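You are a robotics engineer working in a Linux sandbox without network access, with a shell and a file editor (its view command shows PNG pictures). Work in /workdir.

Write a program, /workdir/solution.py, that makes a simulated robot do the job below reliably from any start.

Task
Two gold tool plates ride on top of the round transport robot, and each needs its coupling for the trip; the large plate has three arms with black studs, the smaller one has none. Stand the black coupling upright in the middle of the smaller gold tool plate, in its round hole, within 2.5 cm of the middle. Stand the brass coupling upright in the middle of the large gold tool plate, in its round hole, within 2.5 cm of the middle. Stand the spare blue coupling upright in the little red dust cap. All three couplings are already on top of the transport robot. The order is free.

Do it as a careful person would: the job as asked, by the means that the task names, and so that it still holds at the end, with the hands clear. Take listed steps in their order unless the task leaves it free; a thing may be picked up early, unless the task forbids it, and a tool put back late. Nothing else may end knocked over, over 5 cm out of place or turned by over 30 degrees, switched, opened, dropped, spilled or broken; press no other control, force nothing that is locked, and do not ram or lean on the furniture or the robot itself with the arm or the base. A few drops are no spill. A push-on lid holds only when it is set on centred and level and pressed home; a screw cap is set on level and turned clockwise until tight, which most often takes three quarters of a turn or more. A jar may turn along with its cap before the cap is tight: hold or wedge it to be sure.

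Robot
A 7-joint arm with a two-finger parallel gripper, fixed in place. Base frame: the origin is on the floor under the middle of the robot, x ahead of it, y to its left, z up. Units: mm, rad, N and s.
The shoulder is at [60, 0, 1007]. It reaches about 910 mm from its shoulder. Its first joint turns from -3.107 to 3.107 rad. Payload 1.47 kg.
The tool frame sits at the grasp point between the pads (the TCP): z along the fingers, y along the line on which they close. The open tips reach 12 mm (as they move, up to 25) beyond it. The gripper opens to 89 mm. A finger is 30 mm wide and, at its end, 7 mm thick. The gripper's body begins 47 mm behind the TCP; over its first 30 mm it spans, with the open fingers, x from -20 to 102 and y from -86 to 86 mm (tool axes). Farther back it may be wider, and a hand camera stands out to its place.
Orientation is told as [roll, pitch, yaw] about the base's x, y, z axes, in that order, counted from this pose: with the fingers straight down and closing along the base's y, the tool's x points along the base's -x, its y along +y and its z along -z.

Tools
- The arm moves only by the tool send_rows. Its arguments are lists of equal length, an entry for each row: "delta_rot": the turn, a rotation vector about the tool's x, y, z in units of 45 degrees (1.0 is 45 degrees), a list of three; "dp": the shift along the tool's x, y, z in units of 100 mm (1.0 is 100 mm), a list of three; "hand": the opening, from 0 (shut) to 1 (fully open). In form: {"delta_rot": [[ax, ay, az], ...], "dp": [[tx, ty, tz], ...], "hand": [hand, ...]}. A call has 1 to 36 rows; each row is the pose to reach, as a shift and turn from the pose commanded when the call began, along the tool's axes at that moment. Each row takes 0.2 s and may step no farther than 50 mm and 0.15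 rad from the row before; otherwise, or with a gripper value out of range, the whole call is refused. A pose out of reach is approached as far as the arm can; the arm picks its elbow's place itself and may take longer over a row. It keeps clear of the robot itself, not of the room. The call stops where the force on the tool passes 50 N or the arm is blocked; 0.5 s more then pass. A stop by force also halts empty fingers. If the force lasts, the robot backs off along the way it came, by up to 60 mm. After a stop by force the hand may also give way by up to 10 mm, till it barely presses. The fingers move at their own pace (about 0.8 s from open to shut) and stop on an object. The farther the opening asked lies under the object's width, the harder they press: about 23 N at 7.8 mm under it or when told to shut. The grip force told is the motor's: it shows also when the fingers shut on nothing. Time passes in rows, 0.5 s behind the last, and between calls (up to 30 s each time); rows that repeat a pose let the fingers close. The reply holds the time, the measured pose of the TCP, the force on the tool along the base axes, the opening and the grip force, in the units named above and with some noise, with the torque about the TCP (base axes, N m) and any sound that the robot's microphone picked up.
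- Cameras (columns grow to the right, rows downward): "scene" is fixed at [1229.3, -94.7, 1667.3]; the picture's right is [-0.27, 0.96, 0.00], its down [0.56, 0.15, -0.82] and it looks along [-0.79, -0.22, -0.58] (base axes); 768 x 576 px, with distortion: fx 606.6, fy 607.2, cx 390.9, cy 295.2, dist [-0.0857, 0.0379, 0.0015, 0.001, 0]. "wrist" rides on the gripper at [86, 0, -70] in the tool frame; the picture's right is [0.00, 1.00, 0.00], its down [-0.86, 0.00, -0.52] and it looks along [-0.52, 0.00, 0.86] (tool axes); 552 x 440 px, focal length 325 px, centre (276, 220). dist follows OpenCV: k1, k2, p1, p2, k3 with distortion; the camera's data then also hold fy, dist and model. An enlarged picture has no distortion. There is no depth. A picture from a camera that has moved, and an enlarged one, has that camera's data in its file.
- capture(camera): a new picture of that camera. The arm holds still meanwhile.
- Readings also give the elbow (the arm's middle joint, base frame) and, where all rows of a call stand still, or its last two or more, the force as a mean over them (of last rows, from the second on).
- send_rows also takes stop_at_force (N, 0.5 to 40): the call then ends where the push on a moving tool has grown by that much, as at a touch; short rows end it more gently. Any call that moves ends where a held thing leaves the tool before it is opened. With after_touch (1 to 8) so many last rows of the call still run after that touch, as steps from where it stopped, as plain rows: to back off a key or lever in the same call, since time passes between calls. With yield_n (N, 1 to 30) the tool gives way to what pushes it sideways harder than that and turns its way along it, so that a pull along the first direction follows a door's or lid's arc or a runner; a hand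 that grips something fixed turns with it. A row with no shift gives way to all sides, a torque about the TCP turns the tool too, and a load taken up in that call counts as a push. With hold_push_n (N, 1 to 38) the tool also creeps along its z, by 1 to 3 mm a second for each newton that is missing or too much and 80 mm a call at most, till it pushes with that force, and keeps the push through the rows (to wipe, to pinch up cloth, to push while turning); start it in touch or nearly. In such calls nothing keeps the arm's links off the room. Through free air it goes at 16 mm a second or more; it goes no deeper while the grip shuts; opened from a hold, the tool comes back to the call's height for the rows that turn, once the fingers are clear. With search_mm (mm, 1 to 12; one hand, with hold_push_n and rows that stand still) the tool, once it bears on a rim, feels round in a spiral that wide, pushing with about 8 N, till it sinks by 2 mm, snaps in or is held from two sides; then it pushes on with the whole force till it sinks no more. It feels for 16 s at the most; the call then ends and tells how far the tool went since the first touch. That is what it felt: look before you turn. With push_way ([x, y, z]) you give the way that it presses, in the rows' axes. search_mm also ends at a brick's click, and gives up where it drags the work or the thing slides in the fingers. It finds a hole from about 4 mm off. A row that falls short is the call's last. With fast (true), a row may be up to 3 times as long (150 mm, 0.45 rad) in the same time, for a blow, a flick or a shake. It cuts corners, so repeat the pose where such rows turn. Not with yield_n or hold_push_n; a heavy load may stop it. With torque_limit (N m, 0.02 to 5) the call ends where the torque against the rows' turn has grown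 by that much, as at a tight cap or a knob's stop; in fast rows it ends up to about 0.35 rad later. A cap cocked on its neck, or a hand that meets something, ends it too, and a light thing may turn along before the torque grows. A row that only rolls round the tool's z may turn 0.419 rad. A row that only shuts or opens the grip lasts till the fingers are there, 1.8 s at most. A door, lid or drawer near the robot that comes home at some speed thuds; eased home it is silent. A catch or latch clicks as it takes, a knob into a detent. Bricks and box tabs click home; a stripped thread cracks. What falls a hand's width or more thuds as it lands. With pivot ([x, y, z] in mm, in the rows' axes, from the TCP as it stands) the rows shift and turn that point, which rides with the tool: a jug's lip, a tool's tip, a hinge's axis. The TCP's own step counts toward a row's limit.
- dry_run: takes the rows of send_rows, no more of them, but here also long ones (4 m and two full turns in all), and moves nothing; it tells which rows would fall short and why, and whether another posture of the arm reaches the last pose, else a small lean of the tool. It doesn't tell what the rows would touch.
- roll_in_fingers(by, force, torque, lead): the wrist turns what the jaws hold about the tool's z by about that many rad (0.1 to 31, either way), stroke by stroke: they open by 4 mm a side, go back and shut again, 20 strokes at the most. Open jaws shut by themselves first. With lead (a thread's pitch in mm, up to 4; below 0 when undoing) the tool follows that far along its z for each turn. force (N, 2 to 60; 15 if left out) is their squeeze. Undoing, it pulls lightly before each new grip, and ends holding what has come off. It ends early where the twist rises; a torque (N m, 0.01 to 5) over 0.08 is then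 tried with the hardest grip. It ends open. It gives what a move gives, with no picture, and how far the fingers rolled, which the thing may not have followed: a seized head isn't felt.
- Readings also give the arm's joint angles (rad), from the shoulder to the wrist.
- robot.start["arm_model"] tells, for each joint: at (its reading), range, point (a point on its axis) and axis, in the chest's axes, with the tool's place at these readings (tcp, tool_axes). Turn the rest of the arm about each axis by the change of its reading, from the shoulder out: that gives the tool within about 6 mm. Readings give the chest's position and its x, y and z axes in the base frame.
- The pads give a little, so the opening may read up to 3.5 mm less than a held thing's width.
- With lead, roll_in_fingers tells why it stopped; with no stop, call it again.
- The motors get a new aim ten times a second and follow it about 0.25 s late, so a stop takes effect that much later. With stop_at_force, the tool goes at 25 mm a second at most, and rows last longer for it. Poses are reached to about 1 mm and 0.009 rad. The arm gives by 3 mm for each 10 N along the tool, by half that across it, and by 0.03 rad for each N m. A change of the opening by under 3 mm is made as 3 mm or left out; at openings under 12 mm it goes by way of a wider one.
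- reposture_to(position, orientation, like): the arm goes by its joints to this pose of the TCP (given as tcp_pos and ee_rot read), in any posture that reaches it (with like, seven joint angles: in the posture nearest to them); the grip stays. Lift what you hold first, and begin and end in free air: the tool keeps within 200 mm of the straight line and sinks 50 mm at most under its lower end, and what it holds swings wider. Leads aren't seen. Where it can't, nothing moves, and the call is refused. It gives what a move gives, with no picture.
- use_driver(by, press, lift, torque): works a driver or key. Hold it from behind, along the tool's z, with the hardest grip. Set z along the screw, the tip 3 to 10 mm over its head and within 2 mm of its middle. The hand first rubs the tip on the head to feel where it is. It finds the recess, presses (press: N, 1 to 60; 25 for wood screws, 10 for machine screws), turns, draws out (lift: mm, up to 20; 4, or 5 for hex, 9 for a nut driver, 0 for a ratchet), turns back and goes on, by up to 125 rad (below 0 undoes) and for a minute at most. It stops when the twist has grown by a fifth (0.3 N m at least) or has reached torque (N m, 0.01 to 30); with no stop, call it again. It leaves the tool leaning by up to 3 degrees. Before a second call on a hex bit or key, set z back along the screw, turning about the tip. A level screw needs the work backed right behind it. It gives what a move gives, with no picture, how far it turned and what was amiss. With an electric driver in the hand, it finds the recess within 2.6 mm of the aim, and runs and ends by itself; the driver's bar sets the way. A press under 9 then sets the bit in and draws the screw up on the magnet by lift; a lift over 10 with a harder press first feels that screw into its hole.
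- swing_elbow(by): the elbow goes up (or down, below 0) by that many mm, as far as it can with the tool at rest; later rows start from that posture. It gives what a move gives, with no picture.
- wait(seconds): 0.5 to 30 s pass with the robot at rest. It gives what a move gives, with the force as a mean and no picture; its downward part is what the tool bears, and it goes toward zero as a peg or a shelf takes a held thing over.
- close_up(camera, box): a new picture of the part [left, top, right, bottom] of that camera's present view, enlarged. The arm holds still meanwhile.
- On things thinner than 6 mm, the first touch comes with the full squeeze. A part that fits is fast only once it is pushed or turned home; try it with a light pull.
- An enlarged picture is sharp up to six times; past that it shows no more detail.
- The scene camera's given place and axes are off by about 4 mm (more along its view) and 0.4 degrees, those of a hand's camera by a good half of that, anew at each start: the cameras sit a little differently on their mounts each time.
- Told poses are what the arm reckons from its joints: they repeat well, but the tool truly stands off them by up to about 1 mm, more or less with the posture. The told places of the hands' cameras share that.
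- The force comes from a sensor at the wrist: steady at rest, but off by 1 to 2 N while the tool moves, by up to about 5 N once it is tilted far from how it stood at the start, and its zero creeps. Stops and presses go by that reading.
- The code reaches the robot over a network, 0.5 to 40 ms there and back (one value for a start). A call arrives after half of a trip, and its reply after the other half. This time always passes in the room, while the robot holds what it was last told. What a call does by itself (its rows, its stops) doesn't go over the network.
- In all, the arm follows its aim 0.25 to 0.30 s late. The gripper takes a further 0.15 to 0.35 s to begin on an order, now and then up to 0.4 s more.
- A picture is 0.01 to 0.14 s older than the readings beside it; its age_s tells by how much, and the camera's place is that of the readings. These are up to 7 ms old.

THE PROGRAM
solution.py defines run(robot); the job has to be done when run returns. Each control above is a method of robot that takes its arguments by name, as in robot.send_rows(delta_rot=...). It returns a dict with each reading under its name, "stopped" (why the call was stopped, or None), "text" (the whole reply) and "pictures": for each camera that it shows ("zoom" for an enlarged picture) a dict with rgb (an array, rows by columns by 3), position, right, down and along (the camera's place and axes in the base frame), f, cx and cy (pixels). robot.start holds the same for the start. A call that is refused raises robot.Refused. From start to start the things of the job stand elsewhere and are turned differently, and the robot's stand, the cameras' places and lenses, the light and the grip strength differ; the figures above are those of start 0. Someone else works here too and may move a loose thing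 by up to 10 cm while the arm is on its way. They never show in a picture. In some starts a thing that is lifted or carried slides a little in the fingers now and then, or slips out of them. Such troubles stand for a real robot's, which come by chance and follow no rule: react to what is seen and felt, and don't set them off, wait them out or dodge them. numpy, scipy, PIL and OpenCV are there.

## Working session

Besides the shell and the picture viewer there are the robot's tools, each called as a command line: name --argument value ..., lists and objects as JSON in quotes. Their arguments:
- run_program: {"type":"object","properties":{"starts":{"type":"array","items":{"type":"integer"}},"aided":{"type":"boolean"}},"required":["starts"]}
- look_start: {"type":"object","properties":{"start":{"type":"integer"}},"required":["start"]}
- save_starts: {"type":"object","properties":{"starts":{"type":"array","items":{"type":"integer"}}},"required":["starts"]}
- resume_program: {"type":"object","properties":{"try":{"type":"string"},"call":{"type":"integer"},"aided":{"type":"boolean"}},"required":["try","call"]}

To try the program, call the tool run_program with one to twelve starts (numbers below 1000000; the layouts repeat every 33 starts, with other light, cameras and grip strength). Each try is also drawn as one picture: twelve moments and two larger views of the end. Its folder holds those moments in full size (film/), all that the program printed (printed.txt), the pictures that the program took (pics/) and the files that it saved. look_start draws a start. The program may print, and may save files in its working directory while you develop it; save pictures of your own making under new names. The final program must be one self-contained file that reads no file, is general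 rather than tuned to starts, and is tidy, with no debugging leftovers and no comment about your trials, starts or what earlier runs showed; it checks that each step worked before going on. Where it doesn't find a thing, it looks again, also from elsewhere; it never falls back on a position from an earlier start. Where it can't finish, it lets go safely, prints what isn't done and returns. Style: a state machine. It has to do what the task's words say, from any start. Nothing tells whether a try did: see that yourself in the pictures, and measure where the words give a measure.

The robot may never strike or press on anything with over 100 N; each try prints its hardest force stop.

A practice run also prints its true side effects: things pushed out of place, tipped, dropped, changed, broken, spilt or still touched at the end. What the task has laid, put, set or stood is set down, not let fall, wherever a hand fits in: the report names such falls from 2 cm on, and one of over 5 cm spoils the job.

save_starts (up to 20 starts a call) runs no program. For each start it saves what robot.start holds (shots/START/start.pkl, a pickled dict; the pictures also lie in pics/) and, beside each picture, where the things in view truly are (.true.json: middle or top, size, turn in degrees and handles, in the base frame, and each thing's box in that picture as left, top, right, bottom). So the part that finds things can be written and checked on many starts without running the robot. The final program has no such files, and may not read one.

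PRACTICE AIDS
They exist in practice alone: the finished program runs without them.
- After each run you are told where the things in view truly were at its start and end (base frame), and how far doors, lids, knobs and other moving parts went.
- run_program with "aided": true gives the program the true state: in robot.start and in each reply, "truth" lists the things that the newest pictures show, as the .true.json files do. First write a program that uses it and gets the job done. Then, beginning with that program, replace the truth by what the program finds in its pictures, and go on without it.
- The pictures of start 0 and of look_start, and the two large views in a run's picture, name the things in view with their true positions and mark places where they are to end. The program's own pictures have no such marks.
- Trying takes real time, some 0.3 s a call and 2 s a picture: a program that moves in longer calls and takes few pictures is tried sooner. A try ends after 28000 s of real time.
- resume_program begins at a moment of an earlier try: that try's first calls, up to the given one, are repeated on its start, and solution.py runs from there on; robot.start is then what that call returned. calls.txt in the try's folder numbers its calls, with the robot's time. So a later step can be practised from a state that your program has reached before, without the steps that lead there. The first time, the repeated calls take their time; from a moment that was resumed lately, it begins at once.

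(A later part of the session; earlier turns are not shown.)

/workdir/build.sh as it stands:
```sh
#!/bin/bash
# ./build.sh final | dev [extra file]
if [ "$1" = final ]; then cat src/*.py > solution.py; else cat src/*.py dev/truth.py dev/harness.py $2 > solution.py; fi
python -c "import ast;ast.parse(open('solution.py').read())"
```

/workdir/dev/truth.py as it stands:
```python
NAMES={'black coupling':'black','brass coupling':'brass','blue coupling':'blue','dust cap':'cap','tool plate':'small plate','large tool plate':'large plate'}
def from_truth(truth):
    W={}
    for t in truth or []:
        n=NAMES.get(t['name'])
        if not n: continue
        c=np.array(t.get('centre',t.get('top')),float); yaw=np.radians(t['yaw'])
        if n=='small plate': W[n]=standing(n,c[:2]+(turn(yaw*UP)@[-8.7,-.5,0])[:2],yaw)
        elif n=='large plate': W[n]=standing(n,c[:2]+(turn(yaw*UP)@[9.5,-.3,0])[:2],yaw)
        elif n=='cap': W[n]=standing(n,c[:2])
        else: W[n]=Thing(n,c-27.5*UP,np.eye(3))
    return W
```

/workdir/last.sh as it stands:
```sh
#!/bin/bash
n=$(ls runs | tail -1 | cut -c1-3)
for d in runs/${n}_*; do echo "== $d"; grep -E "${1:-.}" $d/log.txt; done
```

run_program --starts '[4,16,18,31,9]' --aided true

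```text
start 4: the program ran to its end; ended at 66 s after 43 calls; force stops 0; side effects: dust cap was pushed out of place; picture: runs/023_start4/film.png
truly, at the start (base frame, mm): black coupling middle [295.0, -574.0, 1067.0], turned -114.0 degrees; tool plate middle [466.0, -646.0, 1070.0], turned 148.0 degrees; brass coupling middle [297.0, -426.0, 1067.0], turned -67.0 degrees; large tool plate middle [145.0, -751.0, 1070.0], turned -75.0 degrees; blue coupling middle [252.0, -536.0, 1067.0], turned 124.0 degrees; dust cap top [174.0, -502.0, 1044.0], turned -152.0 degrees; dust cap middle [174.0, -502.0, 1049.0], turned -152.0 degrees
truly, at the end (base frame, mm): black coupling middle [295.0, -574.0, 1067.0], turned -114.0 degrees; tool plate middle [466.0, -646.0, 1070.0], turned 148.0 degrees; brass coupling middle [297.0, -426.0, 1067.0], turned -67.0 degrees; large tool plate middle [145.0, -751.0, 1070.0], turned -75.0 degrees; blue coupling middle [291.0, -492.0, 1073.0], turned 117.0 degrees; dust cap top [291.0, -491.0, 1044.0], turned -151.0 degrees; dust cap middle [291.0, -491.0, 1049.0], turned -151.0 degrees
truly, parts that move: transport robot stop button slides from 0 (shut) to 8 (open) mm: 0 at the start, 0 to 0 on the way, 0 at the end
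Not done: the black coupling does not stand in the small plate.
Not done: the brass coupling does not stand in the large plate.

start 16: the program ran to its end; ended at 71 s after 43 calls; force stops 0; side effects: dust cap was pushed out of place; picture: runs/023_start16/film.png
truly, at the start (base frame, mm): black coupling middle [712.0, -284.0, 1067.0], turned 2.0 degrees; tool plate middle [542.0, -628.0, 1070.0], turned 98.0 degrees; brass coupling middle [594.0, -174.0, 1067.0], turned -177.0 degrees; large tool plate middle [386.0, -350.0, 1070.0], turned -20.0 degrees; blue coupling middle [402.0, -195.0, 1067.0], turned 173.0 degrees; dust cap top [752.0, -165.0, 1044.0], turned 85.0 degrees; transport robot power switch middle [338.0, -73.0, 835.0], turned to 90.0 degrees (shut 0.0, open 90.0); load booking button middle [287.0, -124.0, 835.0], slid to -0.0 (shut 0.0, open 4.0)
truly, at the end (base frame, mm): black coupling middle [712.0, -284.0, 1067.0], turned 2.0 degrees; tool plate middle [542.0, -628.0, 1070.0], turned 98.0 degrees; brass coupling middle [594.0, -174.0, 1067.0], turned -177.0 degrees; large tool plate middle [386.0, -350.0, 1070.0], turned -20.0 degrees; blue coupling middle [626.0, -112.0, 1073.0], turned -171.0 degrees; dust cap top [626.0, -112.0, 1044.0], turned 88.0 degrees; dust cap middle [626.0, -112.0, 1049.0], turned 88.0 degrees
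truly, parts that move: transport robot power switch turns from 0 (shut) to 90 (open) degrees: 90 at the start, 90 to 90 on the way, 90 at the end; load booking button slides from 0 (shut) to 4 (open) mm: -0 at the start, -0 to -0 on the way, -0 at the end; transport robot stop button slides from 0 (shut) to 8 (open) mm: 0 at the start, 0 to 0 on the way, 0 at the end
Not done: the black coupling does not stand in the small plate.
Not done: the brass coupling does not stand in the large plate.

start 18: the program ran to its end; ended at 64 s after 41 calls; force stops 0; side effects: dust cap was pushed out of place; picture: runs/023_start18/film.png
truly, at the start (base frame, mm): black coupling middle [546.0, 627.0, 1067.0], turned -167.0 degrees; tool plate middle [671.0, 450.0, 1070.0], turned 13.0 degrees; brass coupling middle [284.0, 264.0, 1067.0], turned 56.0 degrees; large tool plate middle [460.0, 224.0, 1070.0], turned 169.0 degrees; blue coupling middle [531.0, 459.0, 1067.0], turned -109.0 degrees; dust cap top [418.0, 658.0, 1044.0], turned -146.0 degrees; transport robot power switch middle [173.0, 238.0, 835.0], turned to 90.0 degrees (shut 0.0, open 90.0)
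truly, at the end (base frame, mm): black coupling middle [546.0, 627.0, 1067.0], turned -167.0 degrees; tool plate middle [671.0, 450.0, 1070.0], turned 13.0 degrees; brass coupling middle [284.0, 264.0, 1067.0], turned 56.0 degrees; large tool plate middle [460.0, 224.0, 1070.0], turned 169.0 degrees; blue coupling middle [313.0, 651.0, 1073.0], turned -91.0 degrees; dust cap top [313.0, 650.0, 1044.0], turned -154.0 degrees; dust cap middle [313.0, 650.0, 1049.0], turned -154.0 degrees
truly, parts that move: transport robot power switch turns from 0 (shut) to 90 (open) degrees: 90 at the start, 90 to 90 on the way, 90 at the end; transport robot stop button slides from 0 (shut) to 8 (open) mm: 0 at the start, 0 to 0 on the way, 0 at the end
Not done: the black coupling does not stand in the small plate.
Not done: the brass coupling does not stand in the large plate.

start 31: the program ran to its end; ended at 70 s after 43 calls; force stops 0; side effects: dust cap was pushed out of place; picture: runs/023_start31/film.png
truly, at the start (base frame, mm): black coupling middle [488.0, 150.0, 1067.0], turned -140.0 degrees; tool plate middle [571.0, 593.0, 1070.0], turned -135.0 degrees; brass coupling middle [583.0, 187.0, 1067.0], turned -46.0 degrees; large tool plate middle [799.0, 324.0, 1070.0], turned -13.0 degrees; blue coupling middle [530.0, 268.0, 1067.0], turned -154.0 degrees; dust cap top [383.0, 186.0, 1044.0], turned -35.0 degrees; dust cap middle [383.0, 186.0, 1049.0], turned -35.0 degrees
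truly, at the end (base frame, mm): black coupling middle [488.0, 150.0, 1067.0], turned -140.0 degrees; tool plate middle [571.0, 593.0, 1070.0], turned -135.0 degrees; brass coupling middle [583.0, 187.0, 1067.0], turned -46.0 degrees; large tool plate middle [799.0, 324.0, 1070.0], turned -13.0 degrees; blue coupling middle [466.0, 271.0, 1073.0], turned -157.0 degrees; dust cap top [465.0, 271.0, 1044.0], turned -33.0 degrees; dust cap middle [465.0, 271.0, 1049.0], turned -33.0 degrees; transport robot stop button middle [246.0, 451.0, 975.0], slid to 0.0 (shut 0.0, open 8.0)
truly, parts that move: transport robot stop button slides from 0 (shut) to 8 (open) mm: 0 at the start, 0 to 0 on the way, 0 at the end
Not done: the black coupling does not stand in the small plate.
Not done: the brass coupling does not stand in the large plate.

start 9: the program ran to its end; ended at 69 s after 43 calls; force stops 0; side effects: dust cap was pushed out of place; picture: runs/023_start9/film.png
truly, at the start (base frame, mm): black coupling middle [625.0, 48.0, 1067.0], turned 160.0 degrees; tool plate middle [770.0, 285.0, 1070.0], turned -42.0 degrees; brass coupling middle [531.0, 107.0, 1067.0], turned -65.0 degrees; large tool plate middle [697.0, -98.0, 1070.0], turned 59.0 degrees; blue coupling middle [421.0, 161.0, 1067.0], turned 112.0 degrees; dust cap top [412.0, 90.0, 1044.0], turned 154.0 degrees; dust cap middle [412.0, 90.0, 1049.0], turned 154.0 degrees
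truly, at the end (base frame, mm): black coupling middle [625.0, 48.0, 1067.0], turned 160.0 degrees; tool plate middle [770.0, 285.0, 1070.0], turned -42.0 degrees; brass coupling middle [531.0, 107.0, 1067.0], turned -65.0 degrees; large tool plate middle [697.0, -98.0, 1070.0], turned 59.0 degrees; blue coupling middle [459.0, -8.0, 1073.0], turned 102.0 degrees; dust cap top [460.0, -8.0, 1044.0], turned 152.0 degrees; dust cap middle [460.0, -8.0, 1049.0], turned 152.0 degrees
truly, parts that move: transport robot power switch turns from 0 (shut) to 90 (open) degrees: 90 at the start, 90 to 90 on the way, 90 at the end
Not done: the black coupling does not stand in the small plate.
Not done: the brass coupling does not stand in the large plate.
```

```bash
cd /workdir && ./last.sh "TOW|now|tow>|stir>|stop|RESULT|Error|lower>" | cut -c1-150
```

```text
== runs/023_start16
45s #7 lower>tow cpu0 blue@[ 752 -164 1101] e[-1.4  0.7 27.5] lean 0/0 cap e[-0.4  0.7] touch 0.9
      TOW [ 752. -164. 1040.] to [ 625. -111. 1040.]
      now [ 625. -111. 1040.]
54s #7 tow>stir cpu0 blue@[ 752 -164 1101] e[125.6 -52.3  27.5] lean 0/0
63s #8 stir>release cpu0 blue@[ 625 -111 1078] e[-0.8  0.6  4.4] lean 0/0 touch 0.1
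RESULT [('black', 390.7, 1067.0, 0), ('brass', 268.1, 1067.0, 0), ('blue', 0.0, 1073.0, 0)]
== runs/023_start18
39s #7 lower>tow cpu0 blue@[ 418  658 1101] e[ 0.   0.1 27.5] lean 0/0 cap e[1.  1.1] touch 0.4
      TOW [ 418.  658. 1040.] to [ 313.  651. 1040.]
      now [ 313.  651. 1040.]
47s #7 tow>stir cpu0 blue@[ 418  658 1101] e[105.    7.1  27.5] lean 0/0
55s #8 stir>release cpu0 blue@[ 313  652 1077] e[-0.   0.6  3.9] lean 0/1 touch -0.1
RESULT [('black', 214.0, 1067.0, 0), ('brass', 171.0, 1067.0, 0), ('blue', 1.0, 1073.0, 0)]
== runs/023_start31
45s #7 lower>tow cpu0 blue@[ 382  186 1101] e[-1.5 -0.5 27.5] lean 0/0 cap e[0.7 0.3] touch 1.4
      TOW [ 384.  186. 1040.] to [ 465.  271. 1040.]
      now [ 465.  271. 1040.]
53s #7 tow>stir cpu0 blue@[ 382  186 1101] e[-82.5 -84.5  27.5] lean 0/0
62s #8 stir>release cpu0 blue@[ 465  271 1076] e[-1.3  0.1  2.3] lean 0/0 touch 0.1
RESULT [('black', 458.2, 1067.0, 0), ('brass', 262.3, 1067.0, 0), ('blue', 1.0, 1073.0, 0)]
== runs/023_start4
40s #8 lower>tow cpu0 blue@[ 175 -502 1101] e[ 1.2  0.3 27.5] lean 0/0 cap e[0.1 0.2] touch 0.3
      TOW [ 174. -502. 1040.] to [ 291. -491. 1040.]
      now [ 291. -491. 1040.]
49s #8 tow>stir cpu0 blue@[ 175 -502 1101] e[-115.8   -9.7   27.5] lean 0/0
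57s #9 stir>release cpu0 blue@[ 291 -491 1077] e[-0.4  0.7  4. ] lean 0/0 touch -0.1
RESULT [('black', 194.2, 1067.0, 0), ('brass', 366.3, 1067.0, 0), ('blue', 1.0, 1073.0, 0)]
== runs/023_start9
43s #7 lower>tow cpu0 blue@[ 413   90 1100] e[ 0.2  0.1 25.5] lean 0/1 cap e[1.  1.1] touch 0.2
      TOW [ 413.   91. 1040.] to [ 459.   -8. 1040.]
      now [ 459.   -8. 1040.]
51s #7 tow>stir cpu0 blue@[ 413   90 1100] e[-45.8  98.1  26.5] lean 0/1
60s #8 stir>release cpu0 blue@[ 459   -8 1077] e[0.4 0.5 2.4] lean 0/1 touch -0.1
RESULT [('black', 279.1, 1067.0, 0), ('brass', 261.0, 1067.0, 0), ('blue', 1.0, 1073.0, 0)]
```

```bash
cd /workdir && ./build.sh final; python dev/lint.py
```

```text
unused ['run']
undefined []
1485 lines
```

run_program --starts '[112,113,114,115,116,117,118,119,120,121,122,123]'

```text
start 112: the program ran to its end; ended at 144 s after 99 calls; force stops 0; side effects: none; picture: runs/024_start112/film.png
truly, at the start (base frame, mm): black coupling middle [692.0, -115.0, 1067.0], turned -52.0 degrees; tool plate middle [729.0, -477.0, 1070.0], turned -42.0 degrees; brass coupling middle [553.0, -140.0, 1067.0], turned 44.0 degrees; large tool plate middle [406.0, -274.0, 1070.0], turned 48.0 degrees; blue coupling middle [524.0, -14.0, 1067.0], turned 67.0 degrees; dust cap top [615.0, -89.0, 1044.0], turned -153.0 degrees; dust cap middle [615.0, -89.0, 1049.0], turned -153.0 degrees
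truly, at the end (base frame, mm): black coupling middle [723.0, -472.0, 1075.0], turned -77.0 degrees; tool plate middle [729.0, -477.0, 1070.0], turned -42.0 degrees; brass coupling middle [412.0, -268.0, 1075.0], turned 22.0 degrees; large tool plate middle [406.0, -274.0, 1070.0], turned 48.0 degrees; blue coupling middle [616.0, -89.0, 1073.0], turned 59.0 degrees; dust cap top [615.0, -89.0, 1044.0], turned -153.0 degrees; dust cap middle [615.0, -89.0, 1049.0], turned -153.0 degrees
truly, parts that move: transport robot stop button slides from 0 (shut) to 8 (open) mm: 0 at the start, 0 to 0 on the way, 0 at the end
All three couplings stand in their places.

start 113: the program ran to its end; ended at 188 s after 125 calls; force stops 0; side effects: none; picture: runs/024_start113/film.png
truly, at the start (base frame, mm): black coupling middle [467.0, -215.0, 1067.0], turned -78.0 degrees; tool plate middle [802.0, -243.0, 1070.0], turned 81.0 degrees; brass coupling middle [440.0, -526.0, 1067.0], turned 70.0 degrees; large tool plate middle [572.0, -516.0, 1070.0], turned 90.0 degrees; blue coupling middle [575.0, -67.0, 1067.0], turned 116.0 degrees; dust cap top [423.0, -156.0, 1044.0], turned -20.0 degrees; dust cap middle [423.0, -156.0, 1049.0], turned -20.0 degrees
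truly, at the end (base frame, mm): black coupling middle [801.0, -250.0, 1075.0], turned 58.0 degrees; tool plate middle [802.0, -243.0, 1070.0], turned 81.0 degrees; brass coupling middle [572.0, -507.0, 1075.0], turned 100.0 degrees; large tool plate middle [572.0, -516.0, 1070.0], turned 90.0 degrees; blue coupling middle [424.0, -156.0, 1073.0], turned 100.0 degrees; dust cap top [423.0, -156.0, 1044.0], turned -20.0 degrees; dust cap middle [423.0, -156.0, 1049.0], turned -20.0 degrees
truly, parts that move: transport robot stop button slides from 0 (shut) to 8 (open) mm: 0 at the start, 0 to 0 on the way, 0 at the end; transport robot power switch turns from 0 (shut) to 90 (open) degrees: 90 at the start, 90 to 90 on the way, 90 at the end; load booking button slides from 0 (shut) to 4 (open) mm: -0 at the start, -0 to -0 on the way, -0 at the end
All three couplings stand in their places.

start 114: the program ran to its end; ended at 199 s after 133 calls; force stops 0; side effects: none; picture: runs/024_start114/film.png
truly, at the start (base frame, mm): black coupling middle [275.0, -433.0, 1067.0], turned -38.0 degrees; tool plate middle [621.0, -625.0, 1070.0], turned -82.0 degrees; brass coupling middle [146.0, -796.0, 1067.0], turned 116.0 degrees; large tool plate middle [324.0, -764.0, 1070.0], turned -145.0 degrees; blue coupling middle [139.0, -547.0, 1067.0], turned -95.0 degrees; dust cap top [304.0, -549.0, 1044.0], turned 37.0 degrees; dust cap middle [304.0, -549.0, 1049.0], turned 37.0 degrees; transport robot stop button middle [451.0, -246.0, 975.0], slid to 0.0 (shut 0.0, open 8.0)
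truly, at the end (base frame, mm): black coupling middle [620.0, -616.0, 1075.0], turned 2.0 degrees; tool plate middle [621.0, -625.0, 1070.0], turned -82.0 degrees; brass coupling middle [316.0, -769.0, 1075.0], turned 127.0 degrees; large tool plate middle [324.0, -764.0, 1070.0], turned -145.0 degrees; blue coupling middle [304.0, -548.0, 1073.0], turned 59.0 degrees; dust cap top [304.0, -549.0, 1044.0], turned 37.0 degrees; dust cap middle [304.0, -549.0, 1049.0], turned 37.0 degrees
truly, parts that move: transport robot stop button slides from 0 (shut) to 8 (open) mm: 0 at the start, 0 to 0 on the way, 0 at the end; transport robot power switch turns from 0 (shut) to 90 (open) degrees: 90 at the start, 90 to 90 on the way, 90 at the end
All three couplings stand in their places.

start 115: the program ran to its end; ended at 148 s after 100 calls; force stops 0; side effects: none; picture: runs/024_start115/film.png
truly, at the start (base frame, mm): black coupling middle [712.0, -284.0, 1067.0], turned 2.0 degrees; tool plate middle [542.0, -628.0, 1070.0], turned 98.0 degrees; brass coupling middle [594.0, -174.0, 1067.0], turned -177.0 degrees; large tool plate middle [386.0, -350.0, 1070.0], turned -20.0 degrees; blue coupling middle [402.0, -195.0, 1067.0], turned 173.0 degrees; dust cap top [752.0, -165.0, 1044.0], turned 85.0 degrees
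truly, at the end (base frame, mm): black coupling middle [543.0, -638.0, 1075.0], turned -58.0 degrees; tool plate middle [542.0, -628.0, 1070.0], turned 98.0 degrees; brass coupling middle [396.0, -354.0, 1075.0], turned 142.0 degrees; large tool plate middle [386.0, -350.0, 1070.0], turned -20.0 degrees; blue coupling middle [751.0, -166.0, 1073.0], turned -171.0 degrees; dust cap top [751.0, -165.0, 1044.0], turned 86.0 degrees; dust cap middle [751.0, -165.0, 1049.0], turned 86.0 degrees
truly, parts that move: transport robot stop button slides from 0 (shut) to 8 (open) mm: 0 at the start, 0 to 0 on the way, 0 at the end; transport robot power switch turns from 0 (shut) to 90 (open) degrees: 90 at the start, 90 to 90 on the way, 90 at the end
All three couplings stand in their places.

start 116: the program ran to its end; ended at 141 s after 98 calls; force stops 0; side effects: none; picture: runs/024_start116/film.png
truly, at the start (base frame, mm): black coupling middle [496.0, 127.0, 1067.0], turned -61.0 degrees; tool plate middle [747.0, 410.0, 1070.0], turned 48.0 degrees; brass coupling middle [634.0, -49.0, 1067.0], turned -45.0 degrees; large tool plate middle [746.0, 75.0, 1070.0], turned 43.0 degrees; blue coupling middle [464.0, 233.0, 1067.0], turned 146.0 degrees; dust cap top [374.0, 134.0, 1044.0], turned 61.0 degrees; dust cap middle [374.0, 134.0, 1049.0], turned 61.0 degrees
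truly, at the end (base frame, mm): black coupling middle [742.0, 404.0, 1075.0], turned -47.0 degrees; tool plate middle [747.0, 410.0, 1070.0], turned 48.0 degrees; brass coupling middle [753.0, 81.0, 1075.0], turned -33.0 degrees; large tool plate middle [746.0, 75.0, 1070.0], turned 43.0 degrees; blue coupling middle [374.0, 134.0, 1073.0], turned 139.0 degrees; dust cap top [374.0, 133.0, 1044.0], turned 61.0 degrees; dust cap middle [374.0, 133.0, 1049.0], turned 61.0 degrees
truly, parts that move: transport robot power switch turns from 0 (shut) to 90 (open) degrees: 90 at the start, 90 to 90 on the way, 90 at the end; transport robot stop button slides from 0 (shut) to 8 (open) mm: 0 at the start, 0 to 0 on the way, 0 at the end
All three couplings stand in their places.

start 117: the program ran to its end; ended at 144 s after 99 calls; force stops 0; side effects: none; picture: runs/024_start117/film.png
truly, at the start (base frame, mm): black coupling middle [546.0, 627.0, 1067.0], turned -167.0 degrees; tool plate middle [671.0, 450.0, 1070.0], turned 13.0 degrees; brass coupling middle [284.0, 264.0, 1067.0], turned 56.0 degrees; large tool plate middle [460.0, 224.0, 1070.0], turned 169.0 degrees; blue coupling middle [531.0, 459.0, 1067.0], turned -109.0 degrees; dust cap top [418.0, 658.0, 1044.0], turned -146.0 degrees
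truly, at the end (base frame, mm): black coupling middle [663.0, 448.0, 1075.0], turned -142.0 degrees; tool plate middle [671.0, 450.0, 1070.0], turned 13.0 degrees; brass coupling middle [452.0, 227.0, 1075.0], turned 51.0 degrees; large tool plate middle [460.0, 224.0, 1070.0], turned 169.0 degrees; blue coupling middle [419.0, 658.0, 1073.0], turned -95.0 degrees; dust cap top [419.0, 658.0, 1044.0], turned -146.0 degrees; dust cap middle [419.0, 658.0, 1049.0], turned -146.0 degrees
truly, parts that move: transport robot stop button slides from 0 (shut) to 8 (open) mm: 0 at the start, 0 to 0 on the way, 0 at the end; load booking button slides from 0 (shut) to 4 (open) mm: -0 at the start, -0 to -0 on the way, -0 at the end; transport robot power switch turns from 0 (shut) to 90 (open) degrees: 90 at the start, 90 to 90 on the way, 90 at the end
All three couplings stand in their places.

start 118: the program ran to its end; ended at 372 s after 214 calls; force stops 0; side effects: none; picture: runs/024_start118/film.png
truly, at the start (base frame, mm): black coupling middle [271.0, -368.0, 1067.0], turned -114.0 degrees; tool plate middle [360.0, -616.0, 1070.0], turned 156.0 degrees; brass coupling middle [220.0, -439.0, 1067.0], turned -120.0 degrees; large tool plate middle [189.0, -819.0, 1070.0], turned 110.0 degrees; blue coupling middle [441.0, -501.0, 1067.0], turned 174.0 degrees; dust cap top [243.0, -314.0, 1044.0], turned 125.0 degrees; dust cap middle [243.0, -314.0, 1049.0], turned 125.0 degrees
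truly, at the end (base frame, mm): black coupling middle [367.0, -619.0, 1075.0], turned -127.0 degrees; tool plate middle [360.0, -616.0, 1070.0], turned 156.0 degrees; brass coupling middle [185.0, -810.0, 1075.0], turned -126.0 degrees; large tool plate middle [189.0, -819.0, 1070.0], turned 110.0 degrees; blue coupling middle [243.0, -315.0, 1073.0], turned 85.0 degrees; dust cap top [243.0, -315.0, 1044.0], turned 125.0 degrees; dust cap middle [243.0, -315.0, 1049.0], turned 125.0 degrees
truly, parts that move: transport robot stop button slides from 0 (shut) to 8 (open) mm: 0 at the start, 0 to 0 on the way, 0 at the end
All three couplings stand in their places.

start 119: the program ran to its end; ended at 202 s after 140 calls; force stops 0; side effects: none; picture: runs/024_start119/film.png
truly, at the start (base frame, mm): black coupling middle [414.0, 139.0, 1067.0], turned -59.0 degrees; tool plate middle [634.0, 508.0, 1070.0], turned 127.0 degrees; brass coupling middle [622.0, -10.0, 1067.0], turned 167.0 degrees; large tool plate middle [822.0, 167.0, 1070.0], turned 94.0 degrees; blue coupling middle [491.0, 375.0, 1067.0], turned 19.0 degrees; dust cap top [458.0, 284.0, 1044.0], turned -7.0 degrees; dust cap middle [458.0, 284.0, 1049.0], turned -7.0 degrees
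truly, at the end (base frame, mm): black coupling middle [640.0, 502.0, 1075.0], turned -19.0 degrees; tool plate middle [634.0, 508.0, 1070.0], turned 127.0 degrees; brass coupling middle [821.0, 174.0, 1075.0], turned -180.0 degrees; large tool plate middle [822.0, 167.0, 1070.0], turned 94.0 degrees; blue coupling middle [458.0, 284.0, 1073.0], turned 22.0 degrees; dust cap top [458.0, 284.0, 1044.0], turned -7.0 degrees; dust cap middle [458.0, 284.0, 1049.0], turned -7.0 degrees
truly, parts that move: transport robot power switch turns from 0 (shut) to 90 (open) degrees: 90 at the start, 90 to 90 on the way, 90 at the end; load booking button slides from 0 (shut) to 4 (open) mm: -0 at the start, -0 to -0 on the way, -0 at the end; transport robot stop button slides from 0 (shut) to 8 (open) mm: 0 at the start, 0 to 0 on the way, 0 at the end
All three couplings stand in their places.

start 120: the program ran to its end; ended at 146 s after 99 calls; force stops 0; side effects: none; picture: runs/024_start120/film.png
truly, at the start (base frame, mm): black coupling middle [705.0, -212.0, 1067.0], turned -9.0 degrees; tool plate middle [859.0, -255.0, 1070.0], turned -99.0 degrees; brass coupling middle [540.0, -207.0, 1067.0], turned 157.0 degrees; large tool plate middle [558.0, -508.0, 1070.0], turned 144.0 degrees; blue coupling middle [448.0, -169.0, 1067.0], turned -44.0 degrees; dust cap top [458.0, -113.0, 1044.0], turned 97.0 degrees; dust cap middle [458.0, -113.0, 1049.0], turned 97.0 degrees
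truly, at the end (base frame, mm): black coupling middle [861.0, -246.0, 1075.0], turned -18.0 degrees; tool plate middle [859.0, -255.0, 1070.0], turned -99.0 degrees; brass coupling middle [551.0, -502.0, 1075.0], turned 100.0 degrees; large tool plate middle [558.0, -508.0, 1070.0], turned 144.0 degrees; blue coupling middle [460.0, -114.0, 1073.0], turned -34.0 degrees; dust cap top [459.0, -114.0, 1044.0], turned 98.0 degrees; dust cap middle [459.0, -114.0, 1049.0], turned 98.0 degrees
truly, parts that move: transport robot stop button slides from 0 (shut) to 8 (open) mm: 0 at the start, 0 to 0 on the way, 0 at the end
All three couplings stand in their places.

start 121: the program ran to its end; ended at 143 s after 100 calls; force stops 0; side effects: none; picture: runs/024_start121/film.png
truly, at the start (base frame, mm): black coupling middle [570.0, -177.0, 1067.0], turned 1.0 degrees; tool plate middle [837.0, -172.0, 1070.0], turned 99.0 degrees; brass coupling middle [637.0, -283.0, 1067.0], turned -48.0 degrees; large tool plate middle [732.0, -445.0, 1070.0], turned 174.0 degrees; blue coupling middle [525.0, -123.0, 1067.0], turned 49.0 degrees; dust cap top [444.0, -265.0, 1044.0], turned -80.0 degrees; dust cap middle [444.0, -265.0, 1049.0], turned -80.0 degrees
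truly, at the end (base frame, mm): black coupling middle [838.0, -180.0, 1075.0], turned 27.0 degrees; tool plate middle [837.0, -172.0, 1070.0], turned 99.0 degrees; brass coupling middle [722.0, -442.0, 1075.0], turned -49.0 degrees; large tool plate middle [732.0, -445.0, 1070.0], turned 174.0 degrees; blue coupling middle [445.0, -266.0, 1073.0], turned 29.0 degrees; dust cap top [445.0, -266.0, 1044.0], turned -80.0 degrees; dust cap middle [445.0, -266.0, 1049.0], turned -80.0 degrees
truly, parts that move: transport robot stop button slides from 0 (shut) to 8 (open) mm: 0 at the start, 0 to 0 on the way, 0 at the end
All three couplings stand in their places.

start 122: the program ran to its end; ended at 452 s after 261 calls; force stops 0; side effects: none; picture: runs/024_start122/film.png
truly, at the start (base frame, mm): black coupling middle [475.0, 106.0, 1067.0], turned 68.0 degrees; tool plate middle [675.0, 353.0, 1070.0], turned 46.0 degrees; brass coupling middle [392.0, 185.0, 1067.0], turned -136.0 degrees; large tool plate middle [811.0, 58.0, 1070.0], turned 42.0 degrees; blue coupling middle [521.0, 213.0, 1067.0], turned 128.0 degrees; dust cap top [472.0, 392.0, 1044.0], turned -133.0 degrees; dust cap middle [472.0, 392.0, 1049.0], turned -133.0 degrees; transport robot stop button middle [422.0, 569.0, 975.0], slid to 0.0 (shut 0.0, open 8.0)
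truly, at the end (base frame, mm): black coupling middle [669.0, 348.0, 1075.0], turned 32.0 degrees; tool plate middle [675.0, 353.0, 1070.0], turned 46.0 degrees; brass coupling middle [817.0, 63.0, 1075.0], turned -165.0 degrees; large tool plate middle [811.0, 58.0, 1070.0], turned 42.0 degrees; blue coupling middle [472.0, 392.0, 1073.0], turned 146.0 degrees; dust cap top [472.0, 392.0, 1044.0], turned -133.0 degrees; dust cap middle [472.0, 392.0, 1049.0], turned -133.0 degrees
truly, parts that move: transport robot stop button slides from 0 (shut) to 8 (open) mm: 0 at the start, 0 to 0 on the way, 0 at the end
All three couplings stand in their places.

start 123: the program ran to its end; ended at 210 s after 136 calls; force stops 0; side effects: none; picture: runs/024_start123/film.png
truly, at the start (base frame, mm): black coupling middle [331.0, 341.0, 1067.0], turned -59.0 degrees; tool plate middle [411.0, 620.0, 1070.0], turned -178.0 degrees; brass coupling middle [420.0, 198.0, 1067.0], turned -101.0 degrees; large tool plate middle [596.0, 246.0, 1070.0], turned -24.0 degrees; blue coupling middle [413.0, 353.0, 1067.0], turned -95.0 degrees; dust cap top [371.0, 256.0, 1044.0], turned 5.0 degrees; dust cap middle [371.0, 256.0, 1049.0], turned 5.0 degrees; transport robot stop button middle [196.0, 501.0, 975.0], slid to 0.0 (shut 0.0, open 8.0)
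truly, at the end (base frame, mm): black coupling middle [419.0, 620.0, 1075.0], turned -40.0 degrees; tool plate middle [411.0, 620.0, 1070.0], turned -178.0 degrees; brass coupling middle [606.0, 242.0, 1075.0], turned -16.0 degrees; large tool plate middle [596.0, 246.0, 1070.0], turned -24.0 degrees; blue coupling middle [372.0, 256.0, 1073.0], turned -101.0 degrees; dust cap top [372.0, 256.0, 1044.0], turned 5.0 degrees; dust cap middle [372.0, 256.0, 1049.0], turned 5.0 degrees; transport robot stop button middle [196.0, 501.0, 975.0], slid to 0.0 (shut 0.0, open 8.0)
truly, parts that move: transport robot stop button slides from 0 (shut) to 8 (open) mm: 0 at the start, 0 to 0 on the way, 0 at the end
All three couplings stand in their places.
```

View /workdir/runs/024_start122/film.png

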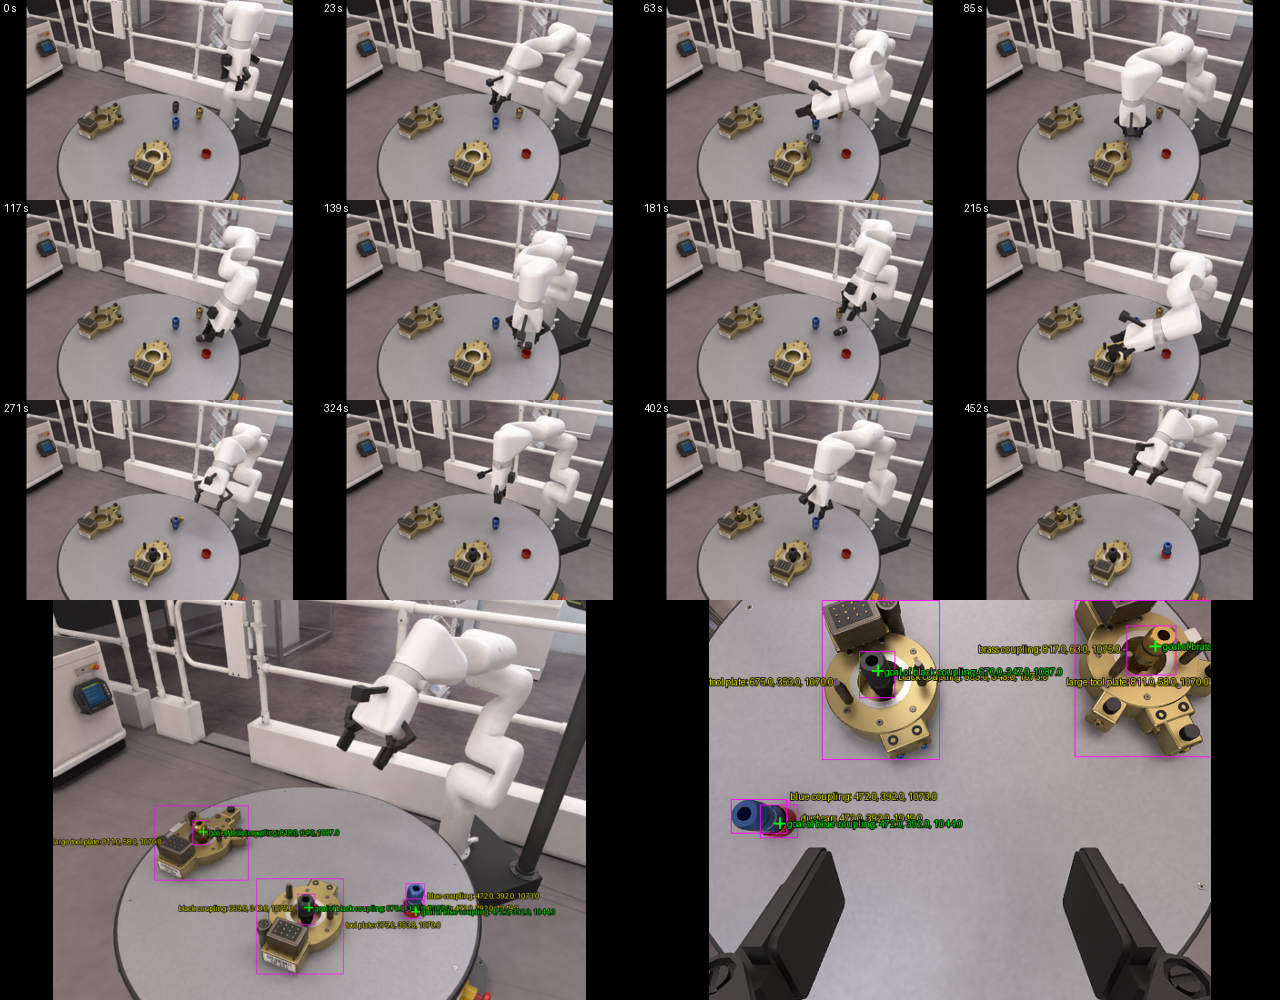

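run_program --starts '[124,125,126,127,128,129,130,131,132,133,134,135]'

```text
start 124: the program ran to its end; ended at 143 s after 99 calls; force stops 0; side effects: none; picture: runs/025_start124/film.png
truly, at the start (base frame, mm): black coupling middle [533.0, -51.0, 1067.0], turned -111.0 degrees; tool plate middle [746.0, -308.0, 1070.0], turned 31.0 degrees; brass coupling middle [381.0, -153.0, 1067.0], turned 162.0 degrees; large tool plate middle [414.0, -335.0, 1070.0], turned 92.0 degrees; blue coupling middle [554.0, -324.0, 1067.0], turned 46.0 degrees; dust cap top [575.0, -132.0, 1044.0], turned 91.0 degrees; dust cap middle [575.0, -132.0, 1049.0], turned 91.0 degrees
truly, at the end (base frame, mm): black coupling middle [739.0, -312.0, 1075.0], turned -130.0 degrees; tool plate middle [746.0, -308.0, 1070.0], turned 31.0 degrees; brass coupling middle [415.0, -326.0, 1075.0], turned 155.0 degrees; large tool plate middle [414.0, -335.0, 1070.0], turned 92.0 degrees; blue coupling middle [576.0, -132.0, 1073.0], turned 64.0 degrees; dust cap top [576.0, -132.0, 1044.0], turned 92.0 degrees; dust cap middle [576.0, -132.0, 1049.0], turned 92.0 degrees
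truly, parts that move: transport robot stop button slides from 0 (shut) to 8 (open) mm: 0 at the start, 0 to 0 on the way, 0 at the end; transport robot power switch turns from 0 (shut) to 90 (open) degrees: 90 at the start, 90 to 90 on the way, 90 at the end
All three couplings stand in their places.

start 125: the program ran to its end; ended at 162 s after 109 calls; force stops 0; side effects: none; picture: runs/025_start125/film.png
truly, at the start (base frame, mm): black coupling middle [410.0, -238.0, 1067.0], turned -37.0 degrees; tool plate middle [724.0, -296.0, 1070.0], turned -66.0 degrees; brass coupling middle [335.0, -277.0, 1067.0], turned -45.0 degrees; large tool plate middle [493.0, -458.0, 1070.0], turned 77.0 degrees; blue coupling middle [538.0, -140.0, 1067.0], turned -128.0 degrees; dust cap top [358.0, -163.0, 1044.0], turned -34.0 degrees; dust cap middle [358.0, -163.0, 1049.0], turned -34.0 degrees
truly, at the end (base frame, mm): black coupling middle [721.0, -289.0, 1075.0], turned 9.0 degrees; tool plate middle [724.0, -296.0, 1070.0], turned -66.0 degrees; brass coupling middle [495.0, -450.0, 1075.0], turned -46.0 degrees; large tool plate middle [493.0, -458.0, 1070.0], turned 77.0 degrees; blue coupling middle [359.0, -163.0, 1073.0], turned -140.0 degrees; dust cap top [359.0, -163.0, 1044.0], turned -34.0 degrees; dust cap middle [359.0, -163.0, 1049.0], turned -34.0 degrees
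truly, parts that move: transport robot stop button slides from 0 (shut) to 8 (open) mm: 0 at the start, 0 to 0 on the way, 0 at the end
All three couplings stand in their places.

start 126: the program ran to its end; ended at 145 s after 99 calls; force stops 0; side effects: none; picture: runs/025_start126/film.png
truly, at the start (base frame, mm): black coupling middle [485.0, -113.0, 1067.0], turned 135.0 degrees; tool plate middle [790.0, -204.0, 1070.0], turned -138.0 degrees; brass coupling middle [391.0, -190.0, 1067.0], turned 86.0 degrees; large tool plate middle [656.0, -542.0, 1070.0], turned 123.0 degrees; blue coupling middle [504.0, -344.0, 1067.0], turned 54.0 degrees; dust cap top [570.0, -224.0, 1044.0], turned -77.0 degrees; dust cap middle [570.0, -224.0, 1049.0], turned -77.0 degrees
truly, at the end (base frame, mm): black coupling middle [796.0, -199.0, 1075.0], turned 139.0 degrees; tool plate middle [790.0, -204.0, 1070.0], turned -138.0 degrees; brass coupling middle [652.0, -533.0, 1075.0], turned 64.0 degrees; large tool plate middle [656.0, -542.0, 1070.0], turned 123.0 degrees; blue coupling middle [571.0, -225.0, 1073.0], turned 68.0 degrees; dust cap top [570.0, -225.0, 1044.0], turned -77.0 degrees; dust cap middle [570.0, -225.0, 1049.0], turned -77.0 degrees
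truly, parts that move: transport robot stop button slides from 0 (shut) to 8 (open) mm: 0 at the start, 0 to 0 on the way, 0 at the end; transport robot power switch turns from 0 (shut) to 90 (open) degrees: 90 at the start, 90 to 90 on the way, 90 at the end
All three couplings stand in their places.

start 127: the program ran to its end; ended at 229 s after 153 calls; force stops 0; side effects: none; picture: runs/025_start127/film.png
truly, at the start (base frame, mm): black coupling middle [549.0, 414.0, 1067.0], turned -108.0 degrees; tool plate middle [578.0, 621.0, 1070.0], turned 16.0 degrees; brass coupling middle [526.0, 147.0, 1067.0], turned -19.0 degrees; large tool plate middle [700.0, 237.0, 1070.0], turned -101.0 degrees; blue coupling middle [463.0, 396.0, 1067.0], turned 76.0 degrees; dust cap top [390.0, 339.0, 1044.0], turned -12.0 degrees; dust cap middle [390.0, 339.0, 1049.0], turned -12.0 degrees; transport robot stop button middle [246.0, 451.0, 975.0], slid to 0.0 (shut 0.0, open 8.0)
truly, at the end (base frame, mm): black coupling middle [572.0, 620.0, 1075.0], turned -151.0 degrees; tool plate middle [578.0, 621.0, 1070.0], turned 16.0 degrees; brass coupling middle [697.0, 229.0, 1075.0], turned -17.0 degrees; large tool plate middle [700.0, 237.0, 1070.0], turned -101.0 degrees; blue coupling middle [390.0, 340.0, 1073.0], turned 81.0 degrees; dust cap top [390.0, 340.0, 1044.0], turned -12.0 degrees; dust cap middle [390.0, 340.0, 1049.0], turned -12.0 degrees; transport robot stop button middle [246.0, 451.0, 975.0], slid to 0.0 (shut 0.0, open 8.0)
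truly, parts that move: transport robot stop button slides from 0 (shut) to 8 (open) mm: 0 at the start, 0 to 0 on the way, 0 at the end
All three couplings stand in their places.

start 128: the program ran to its end; ended at 186 s after 136 calls; force stops 0; side effects: none; picture: runs/025_start128/film.png
truly, at the start (base frame, mm): black coupling middle [335.0, -118.0, 1067.0], turned -170.0 degrees; tool plate middle [733.0, -296.0, 1070.0], turned -102.0 degrees; brass coupling middle [352.0, -226.0, 1067.0], turned 41.0 degrees; large tool plate middle [446.0, -417.0, 1070.0], turned 107.0 degrees; blue coupling middle [420.0, -157.0, 1067.0], turned 167.0 degrees; dust cap top [604.0, -131.0, 1044.0], turned 60.0 degrees; dust cap middle [604.0, -131.0, 1049.0], turned 60.0 degrees
truly, at the end (base frame, mm): black coupling middle [736.0, -287.0, 1075.0], turned -115.0 degrees; tool plate middle [733.0, -296.0, 1070.0], turned -102.0 degrees; brass coupling middle [446.0, -408.0, 1075.0], turned 63.0 degrees; large tool plate middle [446.0, -417.0, 1070.0], turned 107.0 degrees; blue coupling middle [604.0, -130.0, 1073.0], turned -179.0 degrees; dust cap top [604.0, -131.0, 1044.0], turned 60.0 degrees; dust cap middle [604.0, -131.0, 1049.0], turned 60.0 degrees
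truly, parts that move: transport robot power switch turns from 0 (shut) to 90 (open) degrees: 90 at the start, 90 to 90 on the way, 90 at the end; transport robot stop button slides from 0 (shut) to 8 (open) mm: 0 at the start, 0 to 0 on the way, 0 at the end
All three couplings stand in their places.

start 129: the program ran to its end; ended at 166 s after 115 calls; force stops 0; side effects: none; picture: runs/025_start129/film.png
truly, at the start (base frame, mm): black coupling middle [304.0, -416.0, 1067.0], turned -8.0 degrees; tool plate middle [498.0, -550.0, 1070.0], turned -46.0 degrees; brass coupling middle [233.0, -460.0, 1067.0], turned -6.0 degrees; large tool plate middle [20.0, -578.0, 1070.0], turned -55.0 degrees; blue coupling middle [348.0, -511.0, 1067.0], turned -140.0 degrees; dust cap top [276.0, -525.0, 1044.0], turned -163.0 degrees; dust cap middle [276.0, -525.0, 1049.0], turned -163.0 degrees; transport robot stop button middle [569.0, -422.0, 975.0], slid to 0.0 (shut 0.0, open 8.0)
truly, at the end (base frame, mm): black coupling middle [493.0, -544.0, 1075.0], turned -24.0 degrees; tool plate middle [498.0, -550.0, 1070.0], turned -46.0 degrees; brass coupling middle [24.0, -586.0, 1075.0], turned -45.0 degrees; large tool plate middle [20.0, -578.0, 1070.0], turned -55.0 degrees; blue coupling middle [275.0, -525.0, 1073.0], turned -147.0 degrees; dust cap top [275.0, -525.0, 1044.0], turned -163.0 degrees; dust cap middle [275.0, -525.0, 1049.0], turned -163.0 degrees
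truly, parts that move: transport robot stop button slides from 0 (shut) to 8 (open) mm: 0 at the start, 0 to 0 on the way, 0 at the end; transport robot power switch turns from 0 (shut) to 90 (open) degrees: 90 at the start, 90 to 90 on the way, 90 at the end
All three couplings stand in their places.

start 130: the program ran to its end; ended at 153 s after 103 calls; force stops 0; side effects: none; picture: runs/025_start130/film.png
truly, at the start (base frame, mm): black coupling middle [488.0, 150.0, 1067.0], turned -140.0 degrees; tool plate middle [570.0, 593.0, 1070.0], turned -135.0 degrees; brass coupling middle [583.0, 187.0, 1067.0], turned -46.0 degrees; large tool plate middle [799.0, 324.0, 1070.0], turned -13.0 degrees; blue coupling middle [530.0, 268.0, 1067.0], turned -154.0 degrees; dust cap top [383.0, 186.0, 1044.0], turned -35.0 degrees; dust cap middle [383.0, 186.0, 1049.0], turned -35.0 degrees
truly, at the end (base frame, mm): black coupling middle [576.0, 600.0, 1075.0], turned -125.0 degrees; tool plate middle [570.0, 593.0, 1070.0], turned -134.0 degrees; brass coupling middle [808.0, 322.0, 1075.0], turned -22.0 degrees; large tool plate middle [799.0, 324.0, 1070.0], turned -13.0 degrees; blue coupling middle [384.0, 187.0, 1073.0], turned -154.0 degrees; dust cap top [384.0, 186.0, 1044.0], turned -35.0 degrees; dust cap middle [384.0, 186.0, 1049.0], turned -35.0 degrees; transport robot stop button middle [246.0, 451.0, 975.0], slid to 0.0 (shut 0.0, open 8.0)
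truly, parts that move: transport robot stop button slides from 0 (shut) to 8 (open) mm: 0 at the start, 0 to 0 on the way, 0 at the end
All three couplings stand in their places.

start 131: the program ran to its end; ended at 147 s after 102 calls; force stops 0; side effects: none; picture: runs/025_start131/film.png
truly, at the start (base frame, mm): black coupling middle [365.0, -452.0, 1067.0], turned 40.0 degrees; tool plate middle [493.0, -601.0, 1070.0], turned 136.0 degrees; brass coupling middle [373.0, -512.0, 1067.0], turned -127.0 degrees; large tool plate middle [314.0, -692.0, 1070.0], turned -48.0 degrees; blue coupling middle [275.0, -436.0, 1067.0], turned -89.0 degrees; dust cap top [180.0, -372.0, 1044.0], turned 139.0 degrees; dust cap middle [180.0, -372.0, 1049.0], turned 139.0 degrees
truly, at the end (base frame, mm): black coupling middle [498.0, -606.0, 1075.0], turned 42.0 degrees; tool plate middle [493.0, -601.0, 1070.0], turned 136.0 degrees; brass coupling middle [320.0, -700.0, 1075.0], turned -172.0 degrees; large tool plate middle [314.0, -692.0, 1070.0], turned -48.0 degrees; blue coupling middle [180.0, -373.0, 1073.0], turned -97.0 degrees; dust cap top [181.0, -373.0, 1044.0], turned 140.0 degrees; dust cap middle [181.0, -373.0, 1049.0], turned 140.0 degrees
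truly, parts that move: transport robot stop button slides from 0 (shut) to 8 (open) mm: 0 at the start, 0 to 0 on the way, 0 at the end
All three couplings stand in their places.

start 132: the program ran to its end; ended at 213 s after 153 calls; force stops 0; side effects: none; picture: runs/025_start132/film.png
truly, at the start (base frame, mm): black coupling middle [530.0, -201.0, 1067.0], turned -119.0 degrees; tool plate middle [780.0, -301.0, 1070.0], turned 45.0 degrees; brass coupling middle [348.0, -497.0, 1067.0], turned -37.0 degrees; large tool plate middle [566.0, -543.0, 1070.0], turned 7.0 degrees; blue coupling middle [412.0, -346.0, 1067.0], turned -87.0 degrees; dust cap top [606.0, -199.0, 1044.0], turned 71.0 degrees
truly, at the end (base frame, mm): black coupling middle [773.0, -307.0, 1075.0], turned -126.0 degrees; tool plate middle [780.0, -301.0, 1070.0], turned 45.0 degrees; brass coupling middle [575.0, -542.0, 1075.0], turned -37.0 degrees; large tool plate middle [566.0, -543.0, 1070.0], turned 7.0 degrees; blue coupling middle [607.0, -199.0, 1073.0], turned -63.0 degrees; dust cap top [608.0, -199.0, 1044.0], turned 71.0 degrees; dust cap middle [608.0, -199.0, 1049.0], turned 71.0 degrees
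truly, parts that move: transport robot stop button slides from 0 (shut) to 8 (open) mm: 0 at the start, 0 to 0 on the way, 0 at the end; transport robot power switch turns from 0 (shut) to 90 (open) degrees: 90 at the start, 90 to 90 on the way, 90 at the end; load booking button slides from 0 (shut) to 4 (open) mm: -0 at the start, -0 to -0 on the way, -0 at the end
All three couplings stand in their places.

start 133: the program ran to its end; ended at 211 s after 137 calls; force stops 0; side effects: none; picture: runs/025_start133/film.png
truly, at the start (base frame, mm): black coupling middle [354.0, 414.0, 1067.0], turned 60.0 degrees; tool plate middle [608.0, 557.0, 1070.0], turned -112.0 degrees; brass coupling middle [717.0, 91.0, 1067.0], turned -176.0 degrees; large tool plate middle [733.0, 299.0, 1070.0], turned 160.0 degrees; blue coupling middle [509.0, 89.0, 1067.0], turned 148.0 degrees; dust cap top [493.0, 244.0, 1044.0], turned -93.0 degrees; dust cap middle [493.0, 244.0, 1049.0], turned -93.0 degrees
truly, at the end (base frame, mm): black coupling middle [611.0, 564.0, 1075.0], turned 54.0 degrees; tool plate middle [608.0, 557.0, 1070.0], turned -112.0 degrees; brass coupling middle [725.0, 305.0, 1075.0], turned 150.0 degrees; large tool plate middle [733.0, 299.0, 1070.0], turned 160.0 degrees; blue coupling middle [493.0, 244.0, 1073.0], turned 166.0 degrees; dust cap top [493.0, 244.0, 1044.0], turned -93.0 degrees; dust cap middle [493.0, 244.0, 1049.0], turned -93.0 degrees
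truly, parts that move: transport robot stop button slides from 0 (shut) to 8 (open) mm: 0 at the start, 0 to 0 on the way, 0 at the end; transport robot power switch turns from 0 (shut) to 90 (open) degrees: 90 at the start, 90 to 90 on the way, 90 at the end
All three couplings stand in their places.

start 134: the program ran to its end; ended at 154 s after 104 calls; force stops 0; side effects: none; picture: runs/025_start134/film.png
truly, at the start (base frame, mm): black coupling middle [469.0, -230.0, 1067.0], turned 39.0 degrees; tool plate middle [808.0, -199.0, 1070.0], turned 57.0 degrees; brass coupling middle [461.0, -429.0, 1067.0], turned -132.0 degrees; large tool plate middle [643.0, -577.0, 1070.0], turned 123.0 degrees; blue coupling middle [468.0, -154.0, 1067.0], turned -176.0 degrees; dust cap top [474.0, -309.0, 1044.0], turned 116.0 degrees; dust cap middle [474.0, -309.0, 1049.0], turned 116.0 degrees
truly, at the end (base frame, mm): black coupling middle [804.0, -206.0, 1075.0], turned 52.0 degrees; tool plate middle [808.0, -199.0, 1070.0], turned 57.0 degrees; brass coupling middle [640.0, -566.0, 1075.0], turned -144.0 degrees; large tool plate middle [643.0, -577.0, 1070.0], turned 123.0 degrees; blue coupling middle [475.0, -309.0, 1073.0], turned 168.0 degrees; dust cap top [475.0, -309.0, 1044.0], turned 116.0 degrees; dust cap middle [475.0, -309.0, 1049.0], turned 116.0 degrees
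truly, parts that move: transport robot stop button slides from 0 (shut) to 8 (open) mm: 0 at the start, 0 to 0 on the way, 0 at the end
All three couplings stand in their places.

start 135: the program ran to its end; ended at 241 s after 165 calls; force stops 0; side effects: none; picture: runs/025_start135/film.png
truly, at the start (base frame, mm): black coupling middle [409.0, 317.0, 1067.0], turned 131.0 degrees; tool plate middle [680.0, 509.0, 1070.0], turned -56.0 degrees; brass coupling middle [547.0, 106.0, 1067.0], turned -12.0 degrees; large tool plate middle [800.0, 136.0, 1070.0], turned -101.0 degrees; blue coupling middle [516.0, 277.0, 1067.0], turned -44.0 degrees; dust cap top [602.0, 411.0, 1044.0], turned -24.0 degrees
truly, at the end (base frame, mm): black coupling middle [675.0, 516.0, 1075.0], turned 114.0 degrees; tool plate middle [680.0, 509.0, 1070.0], turned -56.0 degrees; brass coupling middle [798.0, 128.0, 1075.0], turned -19.0 degrees; large tool plate middle [800.0, 136.0, 1070.0], turned -101.0 degrees; blue coupling middle [605.0, 413.0, 1073.0], turned -12.0 degrees; dust cap top [605.0, 412.0, 1044.0], turned -26.0 degrees; dust cap middle [605.0, 412.0, 1049.0], turned -26.0 degrees
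truly, parts that move: transport robot stop button slides from 0 (shut) to 8 (open) mm: 0 at the start, 0 to 0 on the way, 0 at the end; transport robot power switch turns from 0 (shut) to 90 (open) degrees: 90 at the start, 90 to 90 on the way, 90 at the end
All three couplings stand in their places.
```

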